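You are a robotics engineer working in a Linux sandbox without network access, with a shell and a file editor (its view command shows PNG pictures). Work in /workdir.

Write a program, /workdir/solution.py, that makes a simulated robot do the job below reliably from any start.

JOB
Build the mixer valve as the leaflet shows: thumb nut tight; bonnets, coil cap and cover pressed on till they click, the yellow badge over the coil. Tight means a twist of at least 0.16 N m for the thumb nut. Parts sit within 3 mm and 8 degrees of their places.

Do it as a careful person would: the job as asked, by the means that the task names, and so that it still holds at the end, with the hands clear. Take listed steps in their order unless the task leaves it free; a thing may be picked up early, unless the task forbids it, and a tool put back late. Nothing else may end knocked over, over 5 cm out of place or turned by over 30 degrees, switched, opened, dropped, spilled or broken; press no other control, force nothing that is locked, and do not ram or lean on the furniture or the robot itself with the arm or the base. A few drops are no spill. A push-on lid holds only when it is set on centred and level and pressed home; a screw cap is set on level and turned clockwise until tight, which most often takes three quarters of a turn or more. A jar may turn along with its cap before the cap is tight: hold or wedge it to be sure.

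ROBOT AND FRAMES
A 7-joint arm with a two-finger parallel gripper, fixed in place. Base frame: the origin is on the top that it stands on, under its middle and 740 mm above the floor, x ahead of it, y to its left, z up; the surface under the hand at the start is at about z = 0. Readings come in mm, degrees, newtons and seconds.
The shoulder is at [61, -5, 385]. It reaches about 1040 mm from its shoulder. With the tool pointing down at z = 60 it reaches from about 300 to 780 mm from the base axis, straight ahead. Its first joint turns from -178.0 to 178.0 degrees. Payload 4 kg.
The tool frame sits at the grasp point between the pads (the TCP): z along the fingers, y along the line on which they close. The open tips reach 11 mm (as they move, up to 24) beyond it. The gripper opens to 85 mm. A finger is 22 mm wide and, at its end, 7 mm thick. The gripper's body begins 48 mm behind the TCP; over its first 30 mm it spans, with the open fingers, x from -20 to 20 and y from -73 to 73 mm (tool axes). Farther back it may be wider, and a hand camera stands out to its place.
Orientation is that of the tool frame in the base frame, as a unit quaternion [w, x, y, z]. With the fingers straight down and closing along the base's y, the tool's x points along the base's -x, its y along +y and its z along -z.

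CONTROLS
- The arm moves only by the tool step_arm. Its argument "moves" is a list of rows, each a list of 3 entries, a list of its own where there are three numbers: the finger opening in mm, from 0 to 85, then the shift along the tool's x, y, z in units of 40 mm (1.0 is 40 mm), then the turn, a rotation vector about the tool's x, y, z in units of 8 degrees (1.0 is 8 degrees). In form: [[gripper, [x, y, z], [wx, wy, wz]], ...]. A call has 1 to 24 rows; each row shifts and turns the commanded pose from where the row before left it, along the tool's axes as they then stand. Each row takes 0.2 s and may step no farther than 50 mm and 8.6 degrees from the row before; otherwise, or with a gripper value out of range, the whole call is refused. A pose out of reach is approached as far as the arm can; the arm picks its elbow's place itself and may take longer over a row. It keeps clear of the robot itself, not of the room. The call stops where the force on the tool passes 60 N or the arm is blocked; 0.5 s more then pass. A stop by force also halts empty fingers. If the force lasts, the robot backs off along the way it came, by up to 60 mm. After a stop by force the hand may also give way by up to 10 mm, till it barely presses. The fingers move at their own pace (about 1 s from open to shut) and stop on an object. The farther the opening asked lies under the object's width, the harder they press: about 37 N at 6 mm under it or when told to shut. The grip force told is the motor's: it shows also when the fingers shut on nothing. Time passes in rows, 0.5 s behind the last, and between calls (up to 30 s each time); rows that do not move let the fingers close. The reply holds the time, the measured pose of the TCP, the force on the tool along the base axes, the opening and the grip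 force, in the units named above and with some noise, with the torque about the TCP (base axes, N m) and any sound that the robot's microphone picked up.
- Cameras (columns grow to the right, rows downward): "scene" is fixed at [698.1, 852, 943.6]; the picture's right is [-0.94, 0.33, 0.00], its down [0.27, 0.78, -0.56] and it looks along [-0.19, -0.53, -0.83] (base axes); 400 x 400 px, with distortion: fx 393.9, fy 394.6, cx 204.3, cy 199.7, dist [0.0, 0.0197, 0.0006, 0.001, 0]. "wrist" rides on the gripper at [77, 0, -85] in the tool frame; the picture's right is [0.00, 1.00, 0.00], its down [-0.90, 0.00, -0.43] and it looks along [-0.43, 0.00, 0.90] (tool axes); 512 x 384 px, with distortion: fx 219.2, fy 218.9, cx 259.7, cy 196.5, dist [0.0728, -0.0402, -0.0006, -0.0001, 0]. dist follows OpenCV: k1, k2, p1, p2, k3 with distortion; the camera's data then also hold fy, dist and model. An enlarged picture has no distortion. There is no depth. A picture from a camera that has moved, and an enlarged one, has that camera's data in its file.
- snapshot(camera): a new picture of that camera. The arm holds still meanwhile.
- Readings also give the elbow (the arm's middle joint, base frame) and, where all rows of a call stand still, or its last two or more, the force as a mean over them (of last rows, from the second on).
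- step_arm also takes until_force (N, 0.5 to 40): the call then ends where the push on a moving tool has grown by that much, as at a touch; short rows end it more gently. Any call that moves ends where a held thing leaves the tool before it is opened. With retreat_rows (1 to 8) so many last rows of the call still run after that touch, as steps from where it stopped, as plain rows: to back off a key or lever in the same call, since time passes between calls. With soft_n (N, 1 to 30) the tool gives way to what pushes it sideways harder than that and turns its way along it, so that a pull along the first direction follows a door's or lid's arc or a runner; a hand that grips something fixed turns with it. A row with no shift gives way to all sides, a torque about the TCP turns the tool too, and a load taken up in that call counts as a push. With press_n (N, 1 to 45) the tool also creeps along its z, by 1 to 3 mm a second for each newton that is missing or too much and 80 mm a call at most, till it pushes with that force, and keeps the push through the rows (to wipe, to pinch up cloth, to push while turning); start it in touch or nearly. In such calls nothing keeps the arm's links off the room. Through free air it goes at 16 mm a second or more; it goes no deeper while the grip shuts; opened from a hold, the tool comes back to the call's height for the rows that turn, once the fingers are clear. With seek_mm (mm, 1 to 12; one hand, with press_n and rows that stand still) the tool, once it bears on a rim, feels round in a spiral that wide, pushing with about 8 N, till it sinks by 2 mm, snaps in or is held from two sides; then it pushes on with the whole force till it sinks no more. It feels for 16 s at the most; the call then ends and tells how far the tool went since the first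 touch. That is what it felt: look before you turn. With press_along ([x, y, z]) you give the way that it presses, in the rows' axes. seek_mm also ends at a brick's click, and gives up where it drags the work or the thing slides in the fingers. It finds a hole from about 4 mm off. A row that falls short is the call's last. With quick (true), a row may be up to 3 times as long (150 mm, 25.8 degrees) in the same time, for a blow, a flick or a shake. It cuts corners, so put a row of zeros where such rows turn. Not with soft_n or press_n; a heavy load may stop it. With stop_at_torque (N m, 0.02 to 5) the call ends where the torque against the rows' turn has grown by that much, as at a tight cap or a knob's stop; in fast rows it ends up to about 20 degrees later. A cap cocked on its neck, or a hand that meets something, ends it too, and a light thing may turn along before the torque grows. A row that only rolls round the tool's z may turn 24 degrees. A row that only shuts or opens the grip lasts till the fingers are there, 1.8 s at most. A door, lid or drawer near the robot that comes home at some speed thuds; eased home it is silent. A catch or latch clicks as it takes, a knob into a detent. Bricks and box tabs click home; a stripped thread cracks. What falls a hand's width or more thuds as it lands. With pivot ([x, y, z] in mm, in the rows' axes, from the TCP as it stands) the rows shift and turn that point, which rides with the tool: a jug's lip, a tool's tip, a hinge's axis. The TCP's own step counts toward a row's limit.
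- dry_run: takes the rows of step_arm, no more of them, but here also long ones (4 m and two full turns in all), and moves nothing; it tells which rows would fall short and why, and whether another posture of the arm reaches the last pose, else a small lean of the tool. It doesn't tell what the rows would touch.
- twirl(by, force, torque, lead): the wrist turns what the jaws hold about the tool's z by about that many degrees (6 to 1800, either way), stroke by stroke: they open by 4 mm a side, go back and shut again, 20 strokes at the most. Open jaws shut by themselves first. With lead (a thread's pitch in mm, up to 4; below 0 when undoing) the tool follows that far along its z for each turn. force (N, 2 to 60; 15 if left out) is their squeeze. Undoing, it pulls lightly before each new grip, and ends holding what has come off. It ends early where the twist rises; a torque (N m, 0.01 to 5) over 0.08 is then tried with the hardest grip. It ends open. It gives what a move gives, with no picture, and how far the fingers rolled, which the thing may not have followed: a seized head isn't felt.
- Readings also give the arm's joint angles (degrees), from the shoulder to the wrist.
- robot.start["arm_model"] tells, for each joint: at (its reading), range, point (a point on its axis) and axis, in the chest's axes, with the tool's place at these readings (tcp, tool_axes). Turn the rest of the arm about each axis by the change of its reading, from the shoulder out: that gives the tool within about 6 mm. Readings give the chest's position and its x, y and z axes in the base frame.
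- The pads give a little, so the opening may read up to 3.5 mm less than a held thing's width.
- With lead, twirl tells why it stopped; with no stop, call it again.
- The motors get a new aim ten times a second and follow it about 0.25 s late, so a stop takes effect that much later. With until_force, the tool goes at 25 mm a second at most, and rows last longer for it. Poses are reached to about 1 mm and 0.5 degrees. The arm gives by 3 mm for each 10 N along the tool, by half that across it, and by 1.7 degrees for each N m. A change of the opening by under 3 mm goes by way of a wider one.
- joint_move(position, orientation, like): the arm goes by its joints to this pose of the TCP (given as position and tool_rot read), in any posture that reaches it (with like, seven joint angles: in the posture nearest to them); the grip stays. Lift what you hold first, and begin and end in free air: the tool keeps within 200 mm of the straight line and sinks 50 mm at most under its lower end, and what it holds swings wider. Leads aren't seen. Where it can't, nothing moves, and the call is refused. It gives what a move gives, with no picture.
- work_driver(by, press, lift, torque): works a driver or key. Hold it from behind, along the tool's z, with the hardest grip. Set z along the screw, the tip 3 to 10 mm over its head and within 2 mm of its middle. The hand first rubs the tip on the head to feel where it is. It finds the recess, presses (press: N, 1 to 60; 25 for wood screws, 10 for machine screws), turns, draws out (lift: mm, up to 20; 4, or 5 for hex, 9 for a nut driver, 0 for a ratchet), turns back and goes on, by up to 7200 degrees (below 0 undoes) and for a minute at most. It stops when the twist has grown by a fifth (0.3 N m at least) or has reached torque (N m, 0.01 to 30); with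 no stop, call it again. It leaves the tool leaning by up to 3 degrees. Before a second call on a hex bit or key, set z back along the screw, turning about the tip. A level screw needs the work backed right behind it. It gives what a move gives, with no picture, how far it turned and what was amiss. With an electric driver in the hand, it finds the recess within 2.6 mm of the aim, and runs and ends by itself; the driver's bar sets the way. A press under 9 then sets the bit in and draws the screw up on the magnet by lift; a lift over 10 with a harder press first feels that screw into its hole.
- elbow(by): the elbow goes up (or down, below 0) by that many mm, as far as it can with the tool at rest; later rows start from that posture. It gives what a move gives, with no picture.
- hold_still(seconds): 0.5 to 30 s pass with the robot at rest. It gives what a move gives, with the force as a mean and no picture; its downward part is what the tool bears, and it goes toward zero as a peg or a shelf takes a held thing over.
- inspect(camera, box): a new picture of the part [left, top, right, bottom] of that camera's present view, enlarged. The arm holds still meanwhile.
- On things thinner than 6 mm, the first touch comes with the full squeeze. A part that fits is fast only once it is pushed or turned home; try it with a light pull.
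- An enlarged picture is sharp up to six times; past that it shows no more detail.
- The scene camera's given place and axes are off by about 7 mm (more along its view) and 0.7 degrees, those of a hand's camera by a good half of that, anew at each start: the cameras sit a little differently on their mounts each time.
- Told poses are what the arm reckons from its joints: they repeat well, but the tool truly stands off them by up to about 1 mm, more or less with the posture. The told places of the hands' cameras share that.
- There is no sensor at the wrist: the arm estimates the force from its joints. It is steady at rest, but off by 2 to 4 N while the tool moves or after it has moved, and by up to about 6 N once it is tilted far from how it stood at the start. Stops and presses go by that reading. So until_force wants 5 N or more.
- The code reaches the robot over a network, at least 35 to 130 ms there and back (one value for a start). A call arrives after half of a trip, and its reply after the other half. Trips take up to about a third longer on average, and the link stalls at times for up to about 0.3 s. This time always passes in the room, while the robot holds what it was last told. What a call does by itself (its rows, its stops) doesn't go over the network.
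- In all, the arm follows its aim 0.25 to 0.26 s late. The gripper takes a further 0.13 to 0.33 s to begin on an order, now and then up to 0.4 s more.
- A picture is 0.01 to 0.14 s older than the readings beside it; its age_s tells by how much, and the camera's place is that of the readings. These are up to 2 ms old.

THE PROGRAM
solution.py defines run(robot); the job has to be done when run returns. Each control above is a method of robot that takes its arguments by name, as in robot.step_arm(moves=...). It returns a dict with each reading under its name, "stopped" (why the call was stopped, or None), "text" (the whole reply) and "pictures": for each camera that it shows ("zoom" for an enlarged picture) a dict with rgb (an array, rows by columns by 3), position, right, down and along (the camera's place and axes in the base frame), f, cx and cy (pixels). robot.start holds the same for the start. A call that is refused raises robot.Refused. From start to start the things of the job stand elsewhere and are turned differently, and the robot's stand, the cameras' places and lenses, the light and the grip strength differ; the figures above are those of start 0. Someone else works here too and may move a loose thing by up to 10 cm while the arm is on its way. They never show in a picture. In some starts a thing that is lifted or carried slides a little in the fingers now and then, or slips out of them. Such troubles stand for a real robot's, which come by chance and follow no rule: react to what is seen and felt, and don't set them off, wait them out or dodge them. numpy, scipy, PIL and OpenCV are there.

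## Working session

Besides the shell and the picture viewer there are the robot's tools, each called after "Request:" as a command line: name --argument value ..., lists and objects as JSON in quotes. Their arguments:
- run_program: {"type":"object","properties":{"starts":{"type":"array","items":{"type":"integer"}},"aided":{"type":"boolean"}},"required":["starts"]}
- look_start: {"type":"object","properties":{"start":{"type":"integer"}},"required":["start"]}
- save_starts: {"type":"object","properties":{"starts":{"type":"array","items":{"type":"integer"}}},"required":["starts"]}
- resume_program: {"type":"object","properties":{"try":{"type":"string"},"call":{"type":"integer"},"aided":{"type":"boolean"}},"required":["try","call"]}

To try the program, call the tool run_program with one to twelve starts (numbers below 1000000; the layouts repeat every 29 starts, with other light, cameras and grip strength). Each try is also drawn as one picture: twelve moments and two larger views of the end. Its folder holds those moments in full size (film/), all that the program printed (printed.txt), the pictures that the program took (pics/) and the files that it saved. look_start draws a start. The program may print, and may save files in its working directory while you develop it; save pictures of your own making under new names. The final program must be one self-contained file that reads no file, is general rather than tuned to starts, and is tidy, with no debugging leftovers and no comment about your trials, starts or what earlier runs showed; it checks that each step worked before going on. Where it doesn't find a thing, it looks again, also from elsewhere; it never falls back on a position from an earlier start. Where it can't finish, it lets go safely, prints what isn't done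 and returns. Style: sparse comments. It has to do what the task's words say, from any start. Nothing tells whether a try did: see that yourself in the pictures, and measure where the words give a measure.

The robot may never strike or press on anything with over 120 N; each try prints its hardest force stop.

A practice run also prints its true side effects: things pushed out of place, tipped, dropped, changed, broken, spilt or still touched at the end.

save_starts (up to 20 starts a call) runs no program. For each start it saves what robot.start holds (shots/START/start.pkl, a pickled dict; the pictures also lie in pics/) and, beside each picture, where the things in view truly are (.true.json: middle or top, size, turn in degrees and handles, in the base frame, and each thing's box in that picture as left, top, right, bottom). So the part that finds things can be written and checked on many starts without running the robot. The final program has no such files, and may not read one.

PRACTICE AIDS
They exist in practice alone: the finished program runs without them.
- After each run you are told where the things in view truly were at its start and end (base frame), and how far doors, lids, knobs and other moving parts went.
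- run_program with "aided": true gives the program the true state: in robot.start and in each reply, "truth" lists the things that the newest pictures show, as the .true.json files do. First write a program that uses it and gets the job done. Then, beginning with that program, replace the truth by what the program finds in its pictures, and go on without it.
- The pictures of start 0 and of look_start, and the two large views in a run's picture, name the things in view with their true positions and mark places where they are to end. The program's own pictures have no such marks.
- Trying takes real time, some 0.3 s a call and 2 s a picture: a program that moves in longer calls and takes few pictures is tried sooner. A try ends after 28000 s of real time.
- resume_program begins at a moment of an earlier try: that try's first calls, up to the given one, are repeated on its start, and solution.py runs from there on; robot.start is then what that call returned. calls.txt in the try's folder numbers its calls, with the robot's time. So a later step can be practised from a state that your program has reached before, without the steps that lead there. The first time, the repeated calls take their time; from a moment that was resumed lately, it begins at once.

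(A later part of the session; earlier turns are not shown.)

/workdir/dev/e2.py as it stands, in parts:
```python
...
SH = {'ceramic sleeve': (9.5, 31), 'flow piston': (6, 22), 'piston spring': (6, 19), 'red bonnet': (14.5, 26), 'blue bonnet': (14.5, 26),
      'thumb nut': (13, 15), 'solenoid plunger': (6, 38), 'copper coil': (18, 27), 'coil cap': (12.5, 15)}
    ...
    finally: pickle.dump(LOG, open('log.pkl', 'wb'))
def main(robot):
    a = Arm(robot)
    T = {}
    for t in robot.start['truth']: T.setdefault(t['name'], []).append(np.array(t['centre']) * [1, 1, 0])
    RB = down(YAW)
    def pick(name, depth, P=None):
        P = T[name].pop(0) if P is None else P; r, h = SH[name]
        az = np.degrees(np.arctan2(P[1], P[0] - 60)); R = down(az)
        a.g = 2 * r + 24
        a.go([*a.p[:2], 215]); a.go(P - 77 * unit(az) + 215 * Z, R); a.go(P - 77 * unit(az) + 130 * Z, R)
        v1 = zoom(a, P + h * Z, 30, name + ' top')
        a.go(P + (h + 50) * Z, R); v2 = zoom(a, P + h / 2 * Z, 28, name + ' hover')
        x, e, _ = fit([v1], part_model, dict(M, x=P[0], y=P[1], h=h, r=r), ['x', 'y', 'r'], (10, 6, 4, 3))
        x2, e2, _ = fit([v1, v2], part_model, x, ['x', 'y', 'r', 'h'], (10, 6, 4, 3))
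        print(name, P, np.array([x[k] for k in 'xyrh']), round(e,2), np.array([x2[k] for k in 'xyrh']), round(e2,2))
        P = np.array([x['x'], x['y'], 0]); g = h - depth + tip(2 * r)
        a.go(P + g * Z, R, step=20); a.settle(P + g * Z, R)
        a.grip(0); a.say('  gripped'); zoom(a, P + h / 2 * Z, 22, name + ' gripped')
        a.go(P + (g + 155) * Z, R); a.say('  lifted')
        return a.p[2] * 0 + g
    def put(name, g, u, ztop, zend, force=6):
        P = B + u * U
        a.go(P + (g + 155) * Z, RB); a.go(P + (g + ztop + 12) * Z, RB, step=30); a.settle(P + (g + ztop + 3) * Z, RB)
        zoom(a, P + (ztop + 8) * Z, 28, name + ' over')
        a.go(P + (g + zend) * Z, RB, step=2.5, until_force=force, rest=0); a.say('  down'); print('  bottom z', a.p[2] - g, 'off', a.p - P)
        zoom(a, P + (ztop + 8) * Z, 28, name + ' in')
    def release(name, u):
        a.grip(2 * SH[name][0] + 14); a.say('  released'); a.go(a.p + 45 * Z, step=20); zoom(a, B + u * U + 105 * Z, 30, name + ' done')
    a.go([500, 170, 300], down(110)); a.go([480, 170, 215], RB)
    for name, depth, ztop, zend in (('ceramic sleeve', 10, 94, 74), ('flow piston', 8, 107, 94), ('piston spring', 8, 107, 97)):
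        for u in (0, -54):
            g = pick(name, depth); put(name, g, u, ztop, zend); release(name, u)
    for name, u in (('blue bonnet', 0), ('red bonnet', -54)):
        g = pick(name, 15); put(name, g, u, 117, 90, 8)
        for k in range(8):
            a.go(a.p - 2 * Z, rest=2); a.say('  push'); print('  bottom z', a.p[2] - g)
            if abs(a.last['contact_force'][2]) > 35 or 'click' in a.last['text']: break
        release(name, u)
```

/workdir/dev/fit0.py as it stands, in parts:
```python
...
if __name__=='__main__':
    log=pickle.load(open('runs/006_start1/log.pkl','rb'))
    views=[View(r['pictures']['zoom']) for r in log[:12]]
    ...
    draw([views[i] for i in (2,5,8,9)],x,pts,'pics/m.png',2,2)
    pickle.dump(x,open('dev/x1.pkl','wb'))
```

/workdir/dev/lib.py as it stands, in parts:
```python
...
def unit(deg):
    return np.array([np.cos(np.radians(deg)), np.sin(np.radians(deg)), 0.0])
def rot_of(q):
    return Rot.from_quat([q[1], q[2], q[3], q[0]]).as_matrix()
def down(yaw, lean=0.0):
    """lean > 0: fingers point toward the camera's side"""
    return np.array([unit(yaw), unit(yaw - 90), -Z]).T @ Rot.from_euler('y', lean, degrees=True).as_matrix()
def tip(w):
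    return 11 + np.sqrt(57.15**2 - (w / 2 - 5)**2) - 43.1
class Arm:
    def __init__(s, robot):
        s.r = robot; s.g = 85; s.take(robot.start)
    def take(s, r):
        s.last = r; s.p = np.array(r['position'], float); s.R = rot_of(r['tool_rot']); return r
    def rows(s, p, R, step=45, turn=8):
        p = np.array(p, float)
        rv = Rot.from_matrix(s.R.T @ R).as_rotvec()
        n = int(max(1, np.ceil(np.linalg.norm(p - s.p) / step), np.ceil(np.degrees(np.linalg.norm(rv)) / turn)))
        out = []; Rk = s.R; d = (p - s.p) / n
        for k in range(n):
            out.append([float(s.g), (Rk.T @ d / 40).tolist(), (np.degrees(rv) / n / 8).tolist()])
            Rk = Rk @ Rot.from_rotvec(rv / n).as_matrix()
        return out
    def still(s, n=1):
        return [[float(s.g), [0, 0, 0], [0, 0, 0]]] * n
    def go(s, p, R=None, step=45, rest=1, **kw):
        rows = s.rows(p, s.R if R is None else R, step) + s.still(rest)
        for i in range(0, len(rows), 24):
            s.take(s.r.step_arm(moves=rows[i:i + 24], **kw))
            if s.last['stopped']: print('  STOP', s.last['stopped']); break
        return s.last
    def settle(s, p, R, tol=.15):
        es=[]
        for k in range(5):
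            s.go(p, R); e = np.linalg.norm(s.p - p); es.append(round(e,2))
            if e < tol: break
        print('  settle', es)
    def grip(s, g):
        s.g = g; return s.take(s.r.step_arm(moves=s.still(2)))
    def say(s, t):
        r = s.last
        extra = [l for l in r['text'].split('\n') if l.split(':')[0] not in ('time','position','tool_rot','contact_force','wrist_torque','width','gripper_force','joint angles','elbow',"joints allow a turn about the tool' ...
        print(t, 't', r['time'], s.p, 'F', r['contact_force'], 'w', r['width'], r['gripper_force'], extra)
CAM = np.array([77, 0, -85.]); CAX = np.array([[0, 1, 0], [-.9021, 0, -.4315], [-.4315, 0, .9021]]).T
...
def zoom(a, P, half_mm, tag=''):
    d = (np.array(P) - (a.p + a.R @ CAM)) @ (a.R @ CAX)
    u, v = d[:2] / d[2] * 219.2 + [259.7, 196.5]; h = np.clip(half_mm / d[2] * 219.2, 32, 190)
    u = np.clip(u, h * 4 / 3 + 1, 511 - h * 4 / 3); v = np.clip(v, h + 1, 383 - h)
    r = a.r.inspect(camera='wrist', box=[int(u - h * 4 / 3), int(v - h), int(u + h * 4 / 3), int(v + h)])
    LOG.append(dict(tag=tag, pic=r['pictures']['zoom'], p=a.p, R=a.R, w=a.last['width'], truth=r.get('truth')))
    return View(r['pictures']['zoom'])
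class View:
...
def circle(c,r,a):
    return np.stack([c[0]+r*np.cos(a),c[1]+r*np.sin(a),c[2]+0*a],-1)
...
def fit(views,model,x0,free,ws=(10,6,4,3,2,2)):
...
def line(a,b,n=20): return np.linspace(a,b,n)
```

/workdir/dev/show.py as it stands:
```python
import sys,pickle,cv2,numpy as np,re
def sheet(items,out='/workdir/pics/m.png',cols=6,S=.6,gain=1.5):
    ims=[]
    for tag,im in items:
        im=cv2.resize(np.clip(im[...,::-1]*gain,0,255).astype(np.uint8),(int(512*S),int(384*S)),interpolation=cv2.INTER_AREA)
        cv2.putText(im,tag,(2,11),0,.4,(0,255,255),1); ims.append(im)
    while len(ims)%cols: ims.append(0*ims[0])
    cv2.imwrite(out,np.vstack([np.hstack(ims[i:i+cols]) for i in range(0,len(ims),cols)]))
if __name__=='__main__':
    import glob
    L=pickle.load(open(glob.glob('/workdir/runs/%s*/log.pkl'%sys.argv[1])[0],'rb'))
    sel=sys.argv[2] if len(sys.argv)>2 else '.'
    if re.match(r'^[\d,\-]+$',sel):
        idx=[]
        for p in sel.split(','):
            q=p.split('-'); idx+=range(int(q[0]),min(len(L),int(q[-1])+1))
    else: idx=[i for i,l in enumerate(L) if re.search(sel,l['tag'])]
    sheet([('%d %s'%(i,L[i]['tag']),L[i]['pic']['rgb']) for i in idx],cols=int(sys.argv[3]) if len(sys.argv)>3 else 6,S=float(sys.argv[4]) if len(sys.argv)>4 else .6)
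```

View /workdir/pics/m.png

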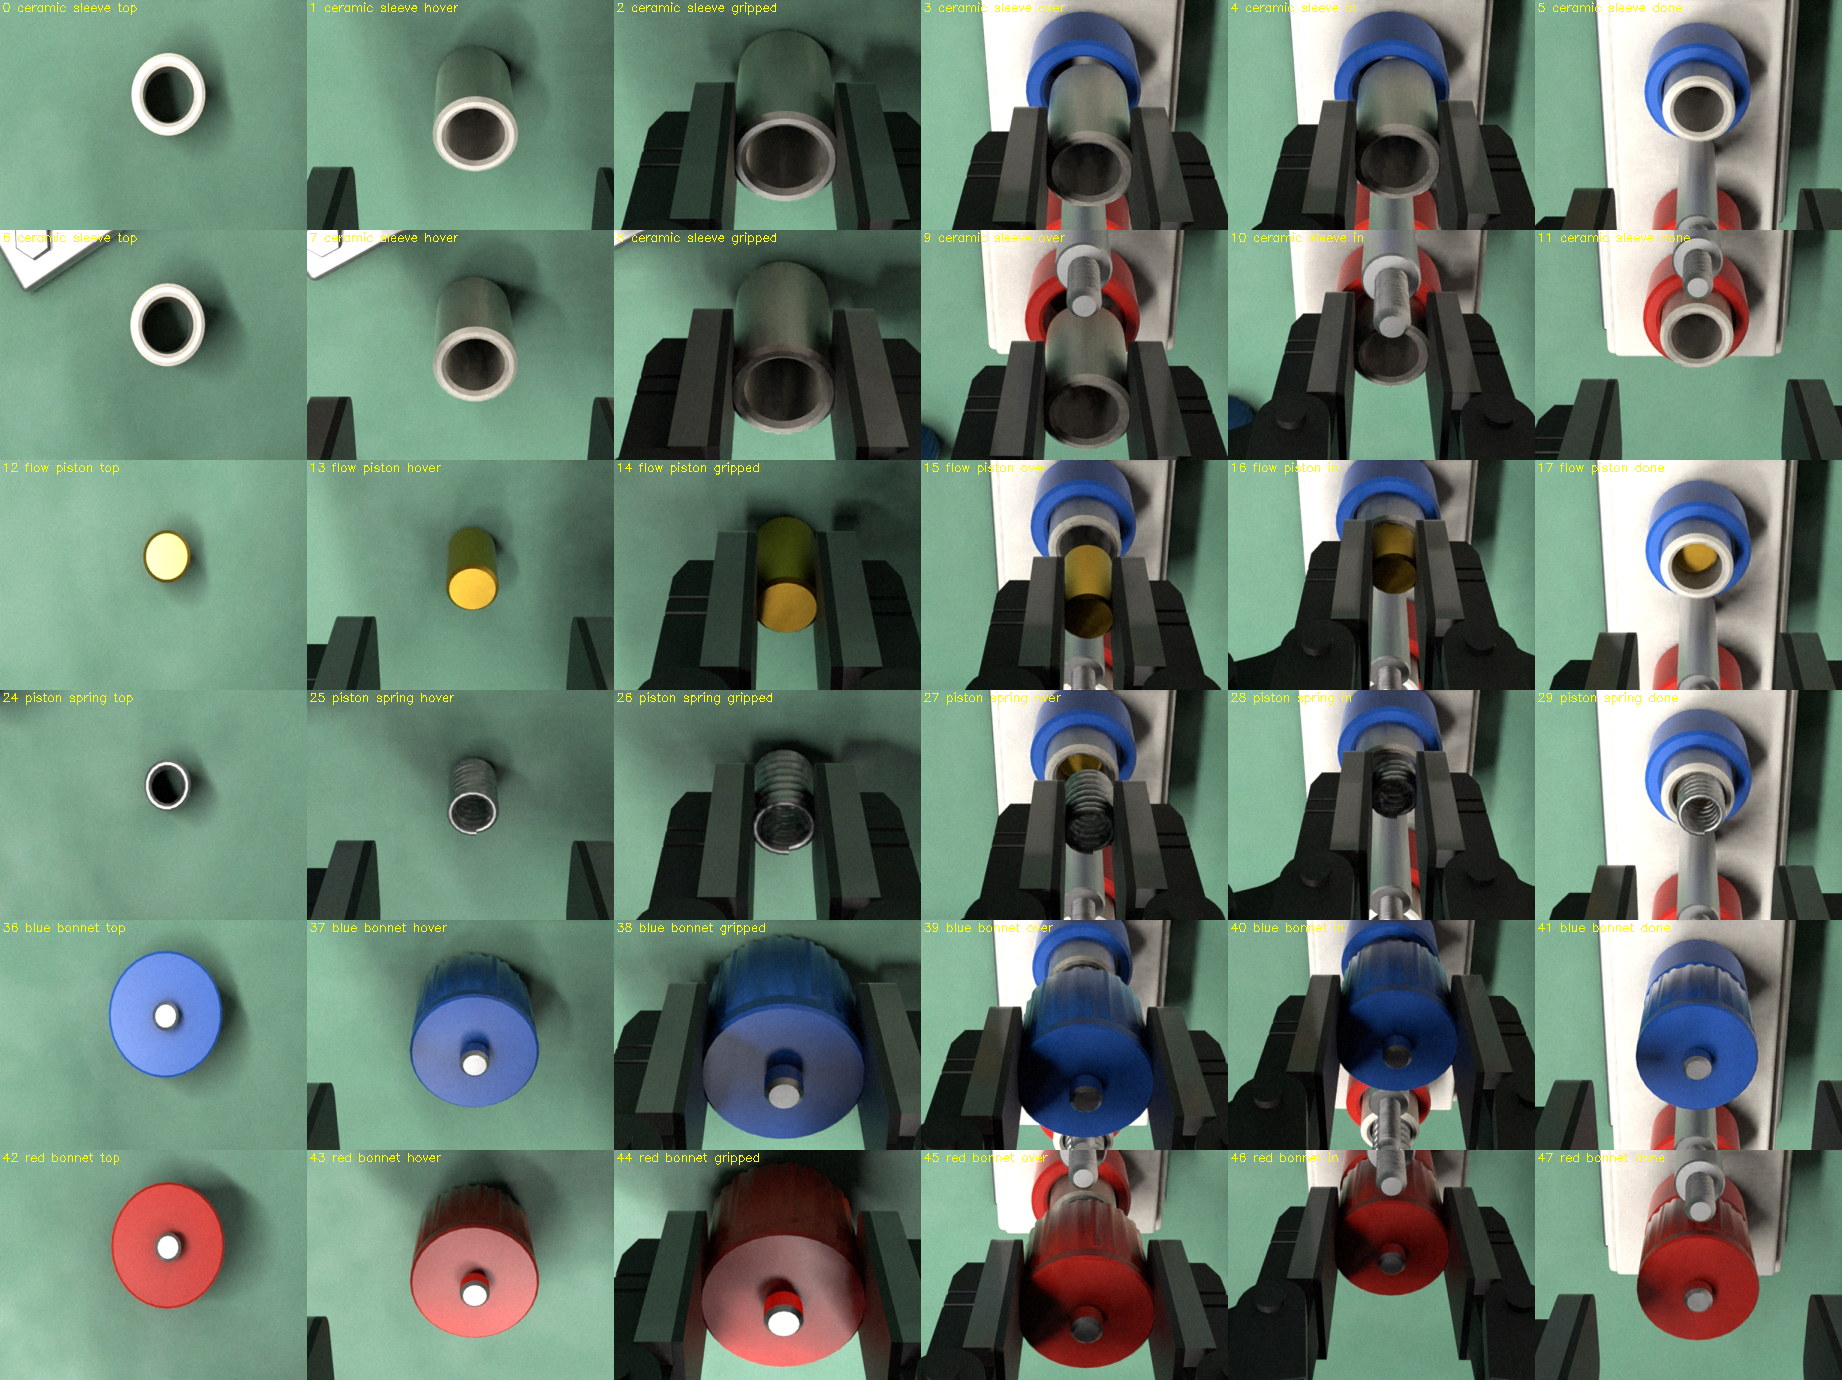

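```bash
cd /workdir && python3 - <<'EOF'
s=open('dev/e2.py').read()
s=s[:s.index("    a.go([500, 170, 300]")].replace("for t in robot.start['truth']: T.setdefault(t['name'], []).append(np.array(t['centre']) * [1, 1, 0])","T={'thumb nut':[np.array([626,317,0.])]}")
s+='''
    a.g=60
    P0=np.array([560,190,200.])
    a.go(P0,RB)
    print('still rows'); 
    for k in range(6): a.take(robot.step_arm(moves=a.still(1))); print(a.p-P0, end=' ')
    print('\\nhold')
    for k in range(6): a.take(robot.hold_still(seconds=.5)); print(a.p-P0, end=' ')
    print('\\nsnap')
    for k in range(3): r=robot.inspect(camera='wrist',box=[100,100,200,200]); print(r['pictures']['zoom']['position']-P0, r.get('position'), end=' ')
    print('\\nsteps of .2 in x')
    for k in range(10): a.take(robot.step_arm(moves=[[60,(RB.T@[.2/40,0,0]).tolist(),[0,0,0]]])); print(a.p-P0, end=' ')
    print('\\nsteps of 2 in z')
    for k in range(10): a.take(robot.step_arm(moves=[[60,[0,0,.05],[0,0,0]]])); print(a.p-P0, end=' ')
    print('\\nsteps of 2 in z, force')
    for k in range(10): a.take(robot.step_arm(moves=[[60,[0,0,-.05],[0,0,0]]],until_force=8)); print(a.p-P0, end=' ')
    print()
    K=np.array([726,293,0.]); R=down(44,15)
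    a.go(a.p+30*Z); R0=down(24,25)
    a.go(K+190*Z-R0@CAM*[1,1,0],R0); zoom(a,K+17*Z,55,'keeper top')
    a.go(K+100*Z,R); a.say('keeper'); zoom(a,K+17*Z,55,'keeper hover')
    a.go(K+200*Z-100*U,down(44,-10)); a.say('keeper'); zoom(a,K+17*Z,55,'keeper hover')
    for P,h in (([626,317,0],15),([576,433,0],38),([601,390,0],27),([641,525,0],15),([808,407,0],81)):
        P=np.array(P,float); az = np.degrees(np.arctan2(P[1], P[0] - 60)); R0=down(az,25)
        a.go(P+(h+ (170 if h<50 else 230))*Z-R0@CAM*[1,1,0],R0); a.say('top'); zoom(a,P+h*Z,30 if h<50 else 100,'top')
        a.go(a.p-unit(az)*120,R0); zoom(a,P+h/2*Z,30 if h<50 else 100,'side')
    for P,h in (([626,317,0],15),([601,390,0],27),([641,525,0],15),([726,293,0],15),([808,407,0],81),([560,183,0],220)):
        pic=pickle.load(open('/workdir/shots/1/start.pkl','rb'))['pictures']['scene'] if 0 else dict(position=np.array([-3.3,324.7,932.6]))
    a.go([450,330,200],down(45)); a.go([480,300,150],down(135,0)); a.go([480,300,130],down(135,-30))
    zoom(a,B+100*Z,80,'body side')
'''
open('dev/e3.py','w').write(s)
EOF
cat dev/lib.py dev/e3.py > solution.py
```

```text
(no output)
```

Request:
resume_program --try "007_start1" --call 242

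```text
start 1: the program ran to its end; ended at 339 s after 77 calls; force stops 0; side effects: none; picture: runs/008_start1/film.png
truly, at the start (base frame, mm): ceramic sleeve middle [475.0, 247.0, 16.0], turned -108.0 degrees; flow piston middle [389.0, 238.0, 11.0], turned -140.0 degrees; piston spring middle [376.0, 79.0, 10.0], turned -157.0 degrees; ceramic sleeve middle [480.0, 118.0, 16.0], turned -119.0 degrees; flow piston middle [351.0, 129.0, 11.0], turned -139.0 degrees; piston spring middle [428.0, 48.0, 10.0], turned -111.0 degrees; keeper strip middle [726.0, 293.0, 16.0], turned -136.0 degrees; solenoid plunger middle [576.0, 433.0, 19.0], turned -154.0 degrees; copper coil middle [601.0, 390.0, 14.0], turned -113.0 degrees; blue bonnet middle [398.0, 138.0, 16.0], turned -149.0 degrees; red bonnet middle [395.0, -68.0, 16.0], turned -124.0 degrees; thumb nut middle [626.0, 317.0, 8.0], turned -135.0 degrees; coil cap middle [641.0, 525.0, 8.0], turned -104.0 degrees; valve cover middle [808.0, 407.0, 41.0], turned -137.0 degrees; leaflet middle [753.0, 103.0, 133.0], turned -137.0 degrees
truly, at the end (base frame, mm): keeper strip middle [726.0, 293.0, 16.0], turned -136.0 degrees; solenoid plunger middle [576.0, 433.0, 19.0], turned -154.0 degrees; copper coil middle [601.0, 390.0, 14.0], turned -113.0 degrees; blue bonnet middle [578.0, 203.0, 110.0], turned -125.0 degrees; red bonnet middle [540.0, 165.0, 110.0], turned -67.0 degrees; thumb nut middle [626.0, 317.0, 8.0], turned -135.0 degrees; valve cover middle [808.0, 407.0, 41.0], turned -137.0 degrees; keeper rest middle [726.0, 293.0, 7.0], turned -136.0 degrees; leaflet middle [753.0, 103.0, 133.0], turned -137.0 degrees
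still rows
[-0.1  0.2 -0.4] [-0.1  0.2 -0.4] [-0.1  0.2 -0.4] [-0.1  0.2 -0.4] [-0.1  0.2 -0.4] [-0.1  0.2 -0.4] 
hold
[-0.1  0.2 -0.4] [-0.1  0.2 -0.4] [-0.1  0.2 -0.4] [-0.1  0.2 -0.4] [-0.1  0.2 -0.4] [-0.1  0.2 -0.4] 
snap
[55.1 54.  84.4] None [55.1 54.  84.4] None [55.2 54.  84.4] None 
steps of .2 in x
[-0.1  0.2 -0.4] [ 0.7 -0.2 -0.5] [ 0.6 -0.1 -0.6] [ 0.7 -0.1 -0.6] [ 0.7 -0.1 -0.6] [ 0.7 -0.1 -0.6] [ 0.6 -0.1 -0.6] [ 0.7 -0.1 -0.6] [ 1.1 -0.3  0. ] [ 1.1 -0.2 -0.1] 
steps of 2 in z
[ 1.6  0.  -2.3] [ 1.7 -0.1 -4.6] [ 1.7 -0.1 -6.1] [ 1.3  0.  -7.5] [  1.6   0.1 -10.2] [  1.6   0.  -12.3] [  1.4  -0.3 -14.4] [  1.5   0.1 -16.5] [  1.8   0.3 -18. ] [  1.6  -0.1 -19.5] 
steps of 2 in z, force
[  1.6   0.3 -18.5] [  1.3   0.2 -16. ] [  1.6   0.2 -13.6] [  1.5   0.2 -11.6] [ 1.6  0.1 -9.5] [ 1.7  0.3 -7.6] [ 1.8  0.1 -5.5] [ 1.7 -0.1 -4. ] [ 1.5  0.1 -1.7] [1.8 0.1 0.5] 
keeper t 311.2 [726.6 292.  100.4] F [-0.1, 0.1, 1.7] w 60.5 0.1 []
keeper t 313.1 [655.2 223.1 199.6] F [0.3, 1.4, 2.0] w 60.5 0.0 []
top t 315.3 [596.6 300.8 186. ] F [0.7, -1.0, 0.8] w 60.5 0.1 []
top t 318.9 [551.  411.4 207.9] F [0.3, 0.2, 2.8] w 60.5 0.1 []
top t 322.0 [574.3 369.8 196.8] F [0.5, 1.8, 2.6] w 60.5 0.0 []
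top t 325.8 [615.8 503.3 185. ] F [1.1, 0.9, 2.2] w 60.5 0.0 []
top t 329.9 [778.3 392.1 310.1] F [1.4, 1.0, 2.7] w 60.5 0.1 []
```

```bash
cd /workdir; python3 dev/show.py 008 . 5 .75
```

```text
(no output)
```

View /workdir/pics/m.png

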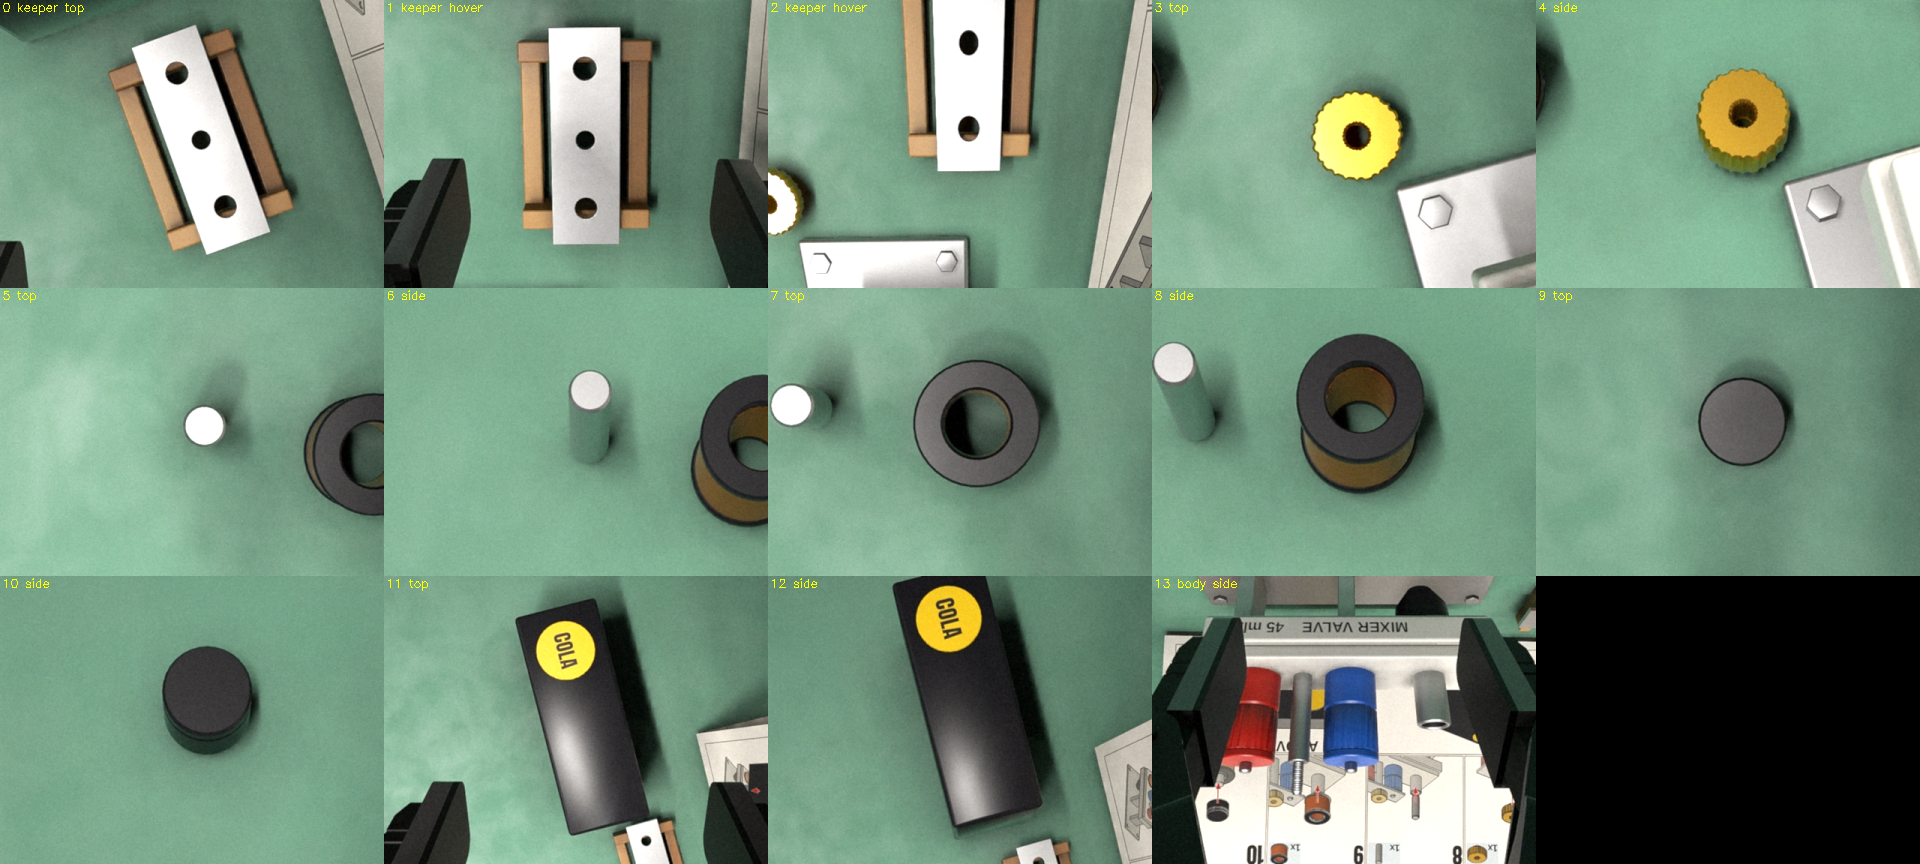

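```bash
cd /workdir; cat > dev/reach.py <<'EOF'
import sys; sys.path.insert(0,'dev')
from lib import *
import json
def things(s):
    seen={}
    for c in ['scene','wrist']:
        for t in json.load(open(f'/workdir/shots/{s}/pics/000_{c}.true.json'))['things']: seen[(t['name'],tuple(t['centre']))]=t
    return list(seen.values())
S=np.array([60,0,385.])
def dist(tipp,R,w): return np.linalg.norm(tipp-R[:,2]*(tip(w)+309.4)-S)
if __name__=='__main__':
  for s in range(29):
    o=''
    T=things(s)
    for t in T:
        P=np.array(t['centre'])*[1,1,0]; az=np.degrees(np.arctan2(P[1],P[0]-60))
        if t['name']=='valve cover':
            yaw=(t['yaw']-az+90)%180-90+az
            o+=' COVER d=%d off=%d:'%(np.linalg.norm(P[:2]-S[:2]),yaw-az)
            for off in (0,30,55):
                d=[dist(P-off*unit(yaw)+58*Z,down(yaw,l),58) for l in (30,40,50,60)]; o+=' %s'%np.array(d,int)
        elif t['name'] not in('leaflet','keeper rest'):
            z=max(t['size'][2]-10,8)
            for l in sorted(range(-40,60,5),key=abs):
                if 265<dist(P+z*Z,down(az,l),20)<722: break
            if l: o+=' %s:%d'%(t['name'].split()[1],l)
    # clearances
    R=[(t['name'],np.array(t['centre'][:2]),t['size'][0]/2) for t in T if t['size'][0]==t['size'][1]]
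    g=min((np.linalg.norm(a[1]-b[1])-a[2]-b[2]) for i,a in enumerate(R) for b in R[:i])
    print(s,o,'gap',int(g))
EOF
python3 dev/reach.py
cat > dev/m2.py <<'EOF'
import sys; sys.path.insert(0,'dev')
from lib import *
x=pickle.load(open('dev/x1.pkl','rb')); m=np.array([x['m%d'%i] for i in range(6)])
log=pickle.load(open('runs/006_start1/log.pkl','rb'))
V=[View(r['pictures']['zoom']) for r in log[:12]]
import json
def load(f):
    p=json.load(open(f+'.json')); p['rgb']=cv2.imread(f+'.png')[...,::-1].copy(); return View(p)
V+=[load('runs/005_start1/pics/%s_zoom'%k) for k in ('017','023','028')]
U=unit(x['yaw']); W=unit(x['yaw']+90); B=np.array([x['x'],x['y'],0])
def ortho(v,z,u0=-110,u1=110,w=50,S=4):
    uu,ww=np.meshgrid(np.arange(u0,u1,1/S),np.arange(w,-w,-1/S))
    px=v.px(B+uu[...,None]*U+ww[...,None]*W+z*Z,m).astype(np.float32)
    im=cv2.remap(v.rgb[...,::-1].copy(),px[...,0],px[...,1],cv2.INTER_LINEAR)
    for u in range(u0,u1,10): cv2.line(im,((u-u0)*S,0),((u-u0)*S,8),(0,255,255)); cv2.putText(im,str(u),((u-u0)*S-8,20),0,.3,(0,255,255))
    for u in range(-w,w,10): cv2.line(im,(0,(w-u)*S),(8,(w-u)*S),(0,255,255)); cv2.putText(im,str(u),(10,(w-u)*S+3),0,.3,(0,255,255))
    return im
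def vert(v,w0,u0=-110,u1=110,S=4):
    uu,zz=np.meshgrid(np.arange(u0,u1,1/S),np.arange(145,45,-1/S))
    px=v.px(B+uu[...,None]*U+w0*W+zz[...,None]*Z,m).astype(np.float32)
    im=cv2.remap(v.rgb[...,::-1].copy(),px[...,0],px[...,1],cv2.INTER_LINEAR)
    for u in range(u0,u1,10): cv2.line(im,((u-u0)*S,0),((u-u0)*S,8),(0,255,255)); cv2.putText(im,str(u),((u-u0)*S-8,20),0,.3,(0,255,255))
    for u in range(50,145,10): cv2.line(im,(0,(145-u)*S),(8,(145-u)*S),(0,255,255)); cv2.putText(im,str(u),(10,(145-u)*S+3),0,.3,(0,255,255))
    return im
L=pickle.load(open('runs/008_start1/log.pkl','rb')); sv=View(L[13]['pic'])
cv2.imwrite('pics/m.png',np.vstack([np.hstack([ortho(V[12],75.3),ortho(V[8],75.3)]),np.hstack([ortho(V[13],3),vert(V[14],28)]),np.hstack([vert(V[14],0),vert(sv,0)])]))
EOF
python3 dev/m2.py
```

```text
0  strip:5 cap:25 COVER d=898 off=7: [736 693 659 637] [707 663 630 609] [682 639 606 586] gap 29
1  strip:5 cap:15 COVER d=851 off=14: [694 653 621 602] [666 625 593 575] [642 601 571 553] gap 25
2  strip:5 plunger:5 cap:25 COVER d=882 off=11: [722 680 647 626] [693 651 618 598] [669 627 595 576] gap 22
3  cap:30 COVER d=864 off=28: [725 689 663 648] [700 666 641 627] [680 646 622 609] gap 40
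4  bonnet:-5 cap:20 COVER d=913 off=48: [814 792 777 771] [798 777 764 759] [785 766 754 750] gap 25
5  cap:15 COVER d=880 off=37: [757 727 706 695] [736 707 687 677] [719 691 672 663] gap 26
6  bonnet:-5 cap:25 COVER d=911 off=35: [783 752 729 716] [761 730 709 697] [743 713 692 682] gap 29
7  plunger:10 coil:5 cap:15 COVER d=869 off=2: [706 662 628 607] [676 632 599 578] [651 607 574 554] gap 30
8  cap:15 COVER d=814 off=19: [663 624 594 577] [636 597 568 552] [613 575 547 532] gap 40
9  plunger:10 coil:5 COVER d=914 off=30: [778 743 717 703] [754 720 695 681] [734 701 677 664] gap 37
10  strip:5 coil:10 COVER d=887 off=20: [736 697 667 649] [709 670 641 624] [687 649 620 603] gap 28
11  plunger:15 cap:10 COVER d=908 off=-8: [746 703 669 648] [717 674 640 619] [692 649 616 596] gap 38
12  strip:5 cap:15 COVER d=891 off=40: [776 748 729 720] [756 730 712 704] [741 716 699 692] gap 21
13  strip:5 bonnet:-5 cap:30 COVER d=878 off=31: [744 711 687 673] [721 689 666 653] [702 671 648 637] gap 26
14  strip:5 coil:10 cap:15 COVER d=862 off=15: [706 665 634 615] [678 638 607 588] [655 615 584 567] gap 24
15  coil:10 bonnet:-10 COVER d=867 off=9: [706 663 630 610] [677 634 602 582] [653 610 578 559] gap 37
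16  coil:5 cap:25 COVER d=883 off=23: [736 697 669 652] [709 672 644 628] [688 651 624 608] gap 33
17  coil:15 bonnet:-5 cap:25 COVER d=864 off=3: [701 657 623 602] [671 628 594 573] [646 603 570 550] gap 28
18  piston:-5 bonnet:-5 bonnet:-20 cap:20 COVER d=776 off=-18: [623 584 554 538] [596 557 529 513] [573 535 507 493] gap 24
19  strip:5 plunger:10 cap:5 COVER d=914 off=47: [813 791 776 770] [797 776 762 757] [784 764 752 748] gap 23
20  cap:15 COVER d=910 off=37: [786 756 734 723] [765 736 715 705] [748 720 700 691] gap 33
21  cap:15 COVER d=883 off=10: [723 680 647 626] [694 651 618 598] [669 627 595 575] gap 27
22  strip:5 coil:15 bonnet:-5 cap:5 COVER d=913 off=-16: [758 717 685 665] [730 689 658 639] [707 667 636 617] gap 34
23  strip:5 bonnet:-5 bonnet:-5 cap:15 COVER d=872 off=15: [716 674 643 623] [687 646 615 597] [664 623 593 575] gap 31
24  bonnet:-5 cap:25 COVER d=876 off=23: [730 692 664 647] [704 667 639 623] [682 646 619 604] gap 17
25  coil:5 cap:30 COVER d=887 off=-1: [724 680 646 624] [694 650 616 595] [669 625 592 571] gap 28
26  cap:15 COVER d=868 off=18: [715 675 644 626] [687 647 618 600] [664 625 596 579] gap 27
27  plunger:5 coil:5 cap:10 COVER d=830 off=31: [696 662 638 626] [672 640 617 606] [653 622 600 590] gap 24
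28  strip:5 plunger:5 COVER d=911 off=12: [752 710 677 657] [724 682 649 629] [700 658 626 606] gap 32
```

View /workdir/pics/m.png

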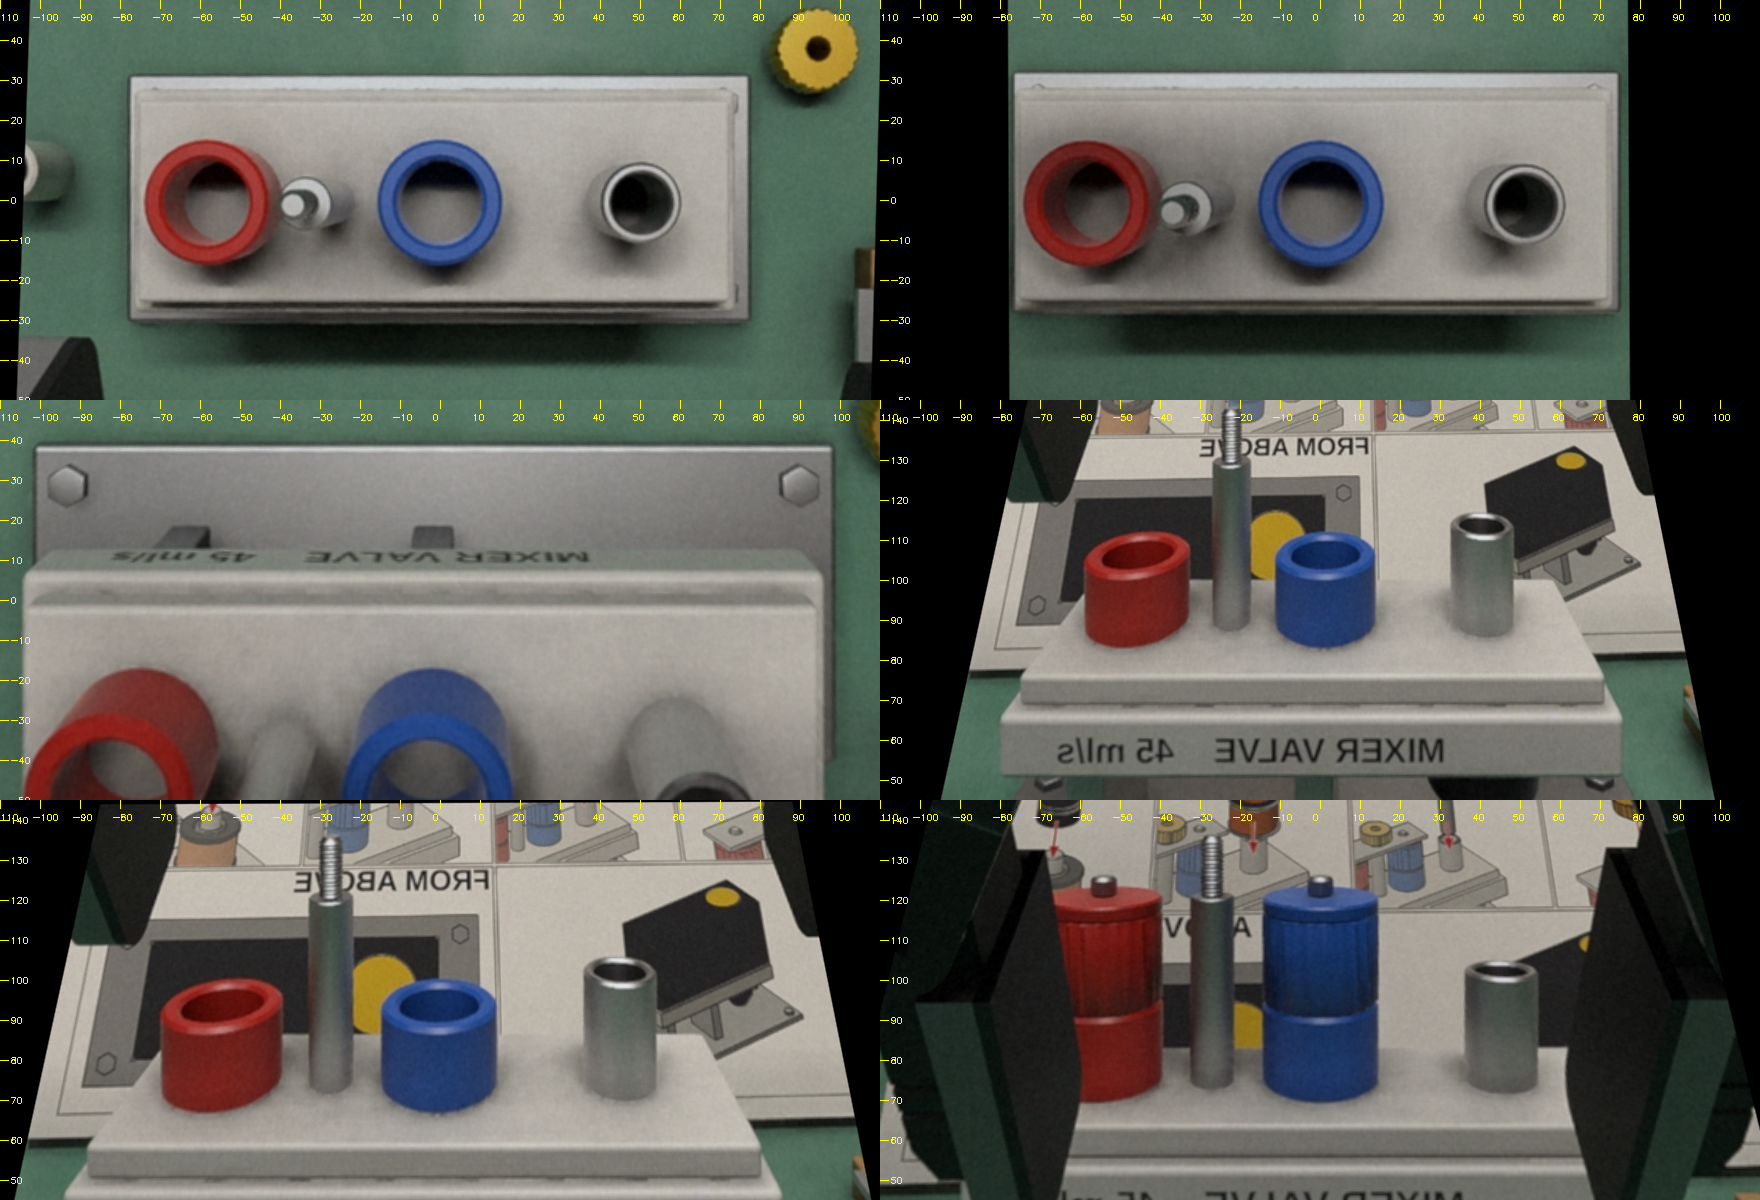

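```bash
cd /workdir && python3 - <<'EOF'
s=open('dev/lib.py').read()
a=s.index('class Arm'); b=s.index('    def say(')
s=s[:a]+'''class Arm:
    def __init__(s, robot):
        s.r = robot; s.g = 85; s.take(robot.start); s.sync()
    def take(s, r):
        s.last = r; s.p = np.array(r['position'], float); s.R = rot_of(r['tool_rot']); return r
    def sync(s):
        s.cp, s.cR = s.p.copy(), s.R.copy()
    def still(s, n=1):
        return [[float(s.g), [0, 0, 0], [0, 0, 0]]] * n
    def go(s, p, R=None, step=45, rest=1, **kw):
        p = np.array(p, float); R = s.cR if R is None else R; p0 = s.cp
        rv = Rot.from_matrix(s.cR.T @ R).as_rotvec()
        n = int(max(1, np.ceil(np.linalg.norm(p - p0) / step), np.ceil(np.degrees(np.linalg.norm(rv)) / 8)))
        rows = []; Rk = s.cR; d = (p - p0) / n
        for k in range(n):
            rows.append([float(s.g), (Rk.T @ d / 40).tolist(), (np.degrees(rv) / n / 8).tolist()])
            Rk = Rk @ Rot.from_rotvec(rv / n).as_matrix()
        rows += s.still(rest); s.cp, s.cR = p, R
        for i in range(0, len(rows), 24):
            s.take(s.r.step_arm(moves=rows[i:i + 24], **kw))
            if s.last['stopped']:
                if "row's line" in s.last['stopped']: s.cp = p0 + d * ((s.p - p0) @ d) / (d @ d)
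                else: print('  STOP', s.last['stopped']); s.sync()
                break
        return s.last
    def settle(s, p, R): s.go(p, R, step=10); print('  settle', s.p - p)
    def grip(s, g):
        s.g = g; return s.take(s.r.step_arm(moves=s.still(2)))
'''+s[b:]
s=s.replace("print(t, 't', r['time']","extra=[e.replace(\"the force on the tool changed by as much as was asked; the commanded pose now lies on the row's line, as far along as the tool got\",'touch') for e in extra]; print(t, 't', r['time']")
open('dev/lib.py','w').write(s)
s=open('dev/e2.py').read()
s=s[:s.index("def main")]+'''
def main(robot):
    a = Arm(robot); RB = down(YAW)
    def pick(name, P, depth, lean=0):
        P=np.array([*P,0.]); r, h = SH[name]
        az = np.degrees(np.arctan2(P[1], P[0] - 60)); R = down(az,lean); R0=down(az,25)
        a.g = 2 * r + 20
        a.go([*a.cp[:2], 215]); a.go(P+(h+200)*Z-R0@CAM*[1,1,0], R0)
        v1 = zoom(a, P + h * Z, 30, name + ' top')
        x, e, _ = fit([v1], part_model, dict(M, x=P[0], y=P[1], h=h, r=r), ['x', 'y', 'r'], (10, 6, 4, 3))
        print(name, P, np.array([x[k] for k in 'xyrh']), round(e,2))
        P = np.array([x['x'], x['y'], 0]); G = (h - depth)*Z - R[:,2]*tip(2 * r)
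        a.go(P+G+50*Z,R); a.settle(P + G, R)
        a.grip(0); a.say('  gripped'); zoom(a, P + h / 2 * Z, 22, name + ' gripped')
        a.go(P + G + 150 * Z, R)
        return G[2], down(YAW,lean), (h - depth)*Z - down(YAW,lean)[:,2]*tip(2 * r)
    def put(name, G, R, u, ztop, zend, force=6):
        P = B + u * U
        a.go(P + G + 150 * Z, R); a.go(P + G + (ztop + 12) * Z, R, step=30); a.settle(P + G + (ztop + 3) * Z, R)
        zoom(a, P + (ztop + 8) * Z, 28, name + ' over')
        a.go(P + G + zend * Z, R, step=2.5, until_force=force, rest=0); a.say('  down'); print('  bottom', a.p - G - P)
        zoom(a, P + (ztop + 8) * Z, 28, name + ' in')
    def release(name, u, w):
        a.grip(w + 12); a.go(a.cp + 45 * Z, step=20); zoom(a, B + u * U + 115 * Z, 40, name + ' done')
    a.g=44; a.grip(44); a.go(a.p+80*Z)
    # keeper
    K=np.array([726.9,293,0.]); R0=down(24,25); a.go(K+215*Z-R0@CAM*[1,1,0],R0); v=zoom(a,K+17*Z,55,'keeper top')
    def km(x,cam):
        c=np.array([x['x'],x['y'],17]); u=unit(x['yaw']); w=unit(x['yaw']+90); A=np.linspace(0,6.28,24)
        return [circle(c,x['r0'],A),circle(c+x['s']*u,x['r1'],A),circle(c-x['s']*u,x['r1'],A)]+[line(c-40*u+k*x['w']*w,c+40*u+k*x['w']*w) for k in(1,-1)]
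    x,e,_=fit([v],km,dict(M,x=K[0],y=K[1],yaw=44,r0=3.5,r1=4.2,s=27,w=13),['x','y','yaw','r0','r1','s','w'],(6,4,3,2)); print({k:round(float(v),2) for k,v in x.items()},e)
    K=np.array([x['x'],x['y'],14]); R=down(x['yaw'],10); G=-4*Z-R[:,2]*tip(26)
    a.go(K+G+40*Z,R); a.settle(K+G,R); a.grip(0); a.say('gripped'); zoom(a,K,50,'keeper gripped'); a.go(K+G+150*Z)
    R=down(YAW,10); G=-4*Z-R[:,2]*tip(26); put('keeper',G,R,-27,135,118); release('keeper',-27,26)
    _,R,G=pick('thumb nut',(626,317),9); put('nut',G,R,-27,135,118)
    for k in range(5):
        r=a.take(robot.twirl(by=720,force=15,torque=.24,lead=1.0)); a.say('twirl'); print('  bottom', a.p - G - B+27*U, r['wrist_torque']); zoom(a, B-27*U + 135 * Z, 28, 'nut')
        if r['stopped'] or 'tight' in r['text']: break
    a.sync(); release('nut',-27,26)
    _,R,G=pick('solenoid plunger',(576,433),9); put('plunger',G,R,47,103,74)
    a.take(robot.step_arm(moves=a.still(2),press_n=8,seek_mm=4)); a.say('seek'); print('  bottom', a.p - G - B-45*U); a.sync()
    release('plunger',45,12)
    _,R,G=pick('copper coil',(601,390),14); put('coil',G,R,45,113,73); release('coil',45,36)
    _,R,G=pick('coil cap',(641,525),7,20); put('cap',G,R,45,113,95)
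    for k in range(8):
        a.go(a.cp - 1.5 * Z, rest=2); a.say('  push'); print('  bottom', a.p - G-B-45*U)
        if abs(a.last['contact_force'][2]) > 30 or 'heard' in a.last['text']: break
    release('cap',45,25)
    a.go([480,300,230],down(90)); a.g=85; a.go([480,300,150],down(135,0)); a.go([480,300,130],down(135,-30))
    zoom(a,B+100*Z,70,'body side'); a.go([480,300,230],down(90))
'''
open('dev/e4.py','w').write(s)
EOF
cat dev/lib.py dev/e4.py > solution.py
```

```text
(no output)
```

Request:
resume_program --try "007_start1" --call 242

```text
start 1: the program ran to its end; ended at 597 s after 109 calls; force stops 4, the hardest at 73 N; side effects: none; picture: runs/009_start1/film.png
truly, at the start (base frame, mm): ceramic sleeve middle [475.0, 247.0, 16.0], turned -108.0 degrees; flow piston middle [389.0, 238.0, 11.0], turned -140.0 degrees; piston spring middle [376.0, 79.0, 10.0], turned -157.0 degrees; ceramic sleeve middle [480.0, 118.0, 16.0], turned -119.0 degrees; flow piston middle [351.0, 129.0, 11.0], turned -139.0 degrees; piston spring middle [428.0, 48.0, 10.0], turned -111.0 degrees; keeper strip middle [726.0, 293.0, 16.0], turned -136.0 degrees; solenoid plunger middle [576.0, 433.0, 19.0], turned -154.0 degrees; copper coil middle [601.0, 390.0, 14.0], turned -113.0 degrees; blue bonnet middle [398.0, 138.0, 16.0], turned -149.0 degrees; red bonnet middle [395.0, -68.0, 16.0], turned -124.0 degrees; thumb nut middle [626.0, 317.0, 8.0], turned -135.0 degrees; coil cap middle [641.0, 525.0, 8.0], turned -104.0 degrees; valve cover middle [808.0, 407.0, 41.0], turned -137.0 degrees; leaflet middle [753.0, 103.0, 133.0], turned -137.0 degrees
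truly, at the end (base frame, mm): keeper strip middle [559.0, 184.0, 122.0], turned -137.0 degrees; solenoid plunger middle [576.0, 433.0, 19.0], turned -154.0 degrees; copper coil middle [611.0, 392.0, 14.0], turned -126.0 degrees; blue bonnet middle [578.0, 202.0, 110.0], turned -112.0 degrees; red bonnet middle [540.0, 165.0, 110.0], turned -67.0 degrees; thumb nut middle [559.0, 184.0, 131.0], turned -141.0 degrees; coil cap middle [649.0, 531.0, 8.0], turned -124.0 degrees; valve cover middle [808.0, 407.0, 41.0], turned -137.0 degrees; keeper rest middle [726.0, 293.0, 7.0], turned -136.0 degrees; leaflet middle [753.0, 103.0, 133.0], turned -137.0 degrees
56]
seek t 525.9 [579.7 264.7  92.6] F [-2.8, -1.5, 8.1] w 0.0 0.0 ['out of reach, approached as far as the arm can: row 1, 2 (row 1: joint 7 at its end (1 is at the shoulder); short by 0.0 mm and 0.0 degrees)', 'the tool went since the first touch: [0.1, 0.0, 0.0]', 'stops so far: 2, the hardest at 72 N']
  bottom [-30.97  30.18  38.56]
copper coil [601. 390.   0.] [601.54 388.73  18.51  27.  ] 0.05
  STOP stopped in row 3: the force on the tool passed its limit at 73 N (the readings are from after the stop); the commanded pose is now the measured one
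  settle [  -7.04 -126.93   64.75]
  gripped t 536.6 [585.4 243.4 103.4] F [-30.2, -24.2, 19.7] w 14.8 43.6 ['stops so far: 3, the hardest at 73 N']
  settle [-25.27   8.88 -49.15]
  down t 545.4 [585.4 243.4 103.4] F [-30.2, -24.0, 19.8] w 14.8 43.4 ['stops so far: 3, the hardest at 73 N']
  bottom [-25.27   8.88  66.85]
coil cap [641. 525.   0.] [641.  525.   12.5  15. ] 0.0
  STOP stopped in row 2: the force on the tool passed its limit at 70 N (the readings are from after the stop); the commanded pose is now the measured one
  settle [ -8.87 -14.17  -5.57]
  gripped t 566.4 [626.6 505.3  26.9] F [-1.0, 1.7, 5.7] w 0.0 35.4 ['stops so far: 4, the hardest at 73 N']
  settle [ 20.85 -12.47   2.03]
  down t 575.3 [625.4 215.2 127.9] F [1.2, 1.3, 3.1] w 0.0 34.9 ['stops so far: 4, the hardest at 73 N']
  bottom [ 20.65 -13.37  96.83]
  push t 576.6 [625.3 215.3 126.8] F [1.6, 1.7, 2.9] w 0.0 35.0 ['stops so far: 4, the hardest at 73 N']
  bottom [ 20.55 -13.27  95.73]
  push t 577.9 [625.6 215.4 124.6] F [1.3, 1.4, 2.7] w 0.0 34.8 ['stops so far: 4, the hardest at 73 N']
  bottom [ 20.85 -13.17  93.53]
  push t 579.1 [625.7 215.4 123.5] F [1.2, 1.9, 3.1] w 0.0 35.6 ['stops so far: 4, the hardest at 73 N']
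  bottom [ 20.95 -13.17  92.43]
  push t 580.4 [625.4 215.4 122.4] F [1.0, 2.3, 2.8] w 0.0 35.8 ['stops so far: 4, the hardest at 73 N']
  bottom [ 20.65 -13.17  91.33]
  push t 581.6 [625.4 215.4 120.3] F [1.8, 1.3, 2.3] w 0.0 35.0 ['stops so far: 4, the hardest at 73 N']
  bottom [ 20.65 -13.17  89.23]
  push t 583.0 [625.5 215.4 119.5] F [1.9, 1.6, 2.1] w 0.0 35.3 ['stops so far: 4, the hardest at 73 N']
  bottom [ 20.75 -13.17  88.43]
  push t 584.2 [625.9 215.5 117.1] F [1.8, 1.6, 2.1] w 0.0 35.3 ['stops so far: 4, the hardest at 73 N']
  bottom [ 21.15 -13.07  86.03]
  push t 585.5 [625.9 215.4 116.4] F [1.8, 1.7, 2.2] w 0.0 35.2 ['stops so far: 4, the hardest at 73 N']
  bottom [ 21.15 -13.17  85.33]
```

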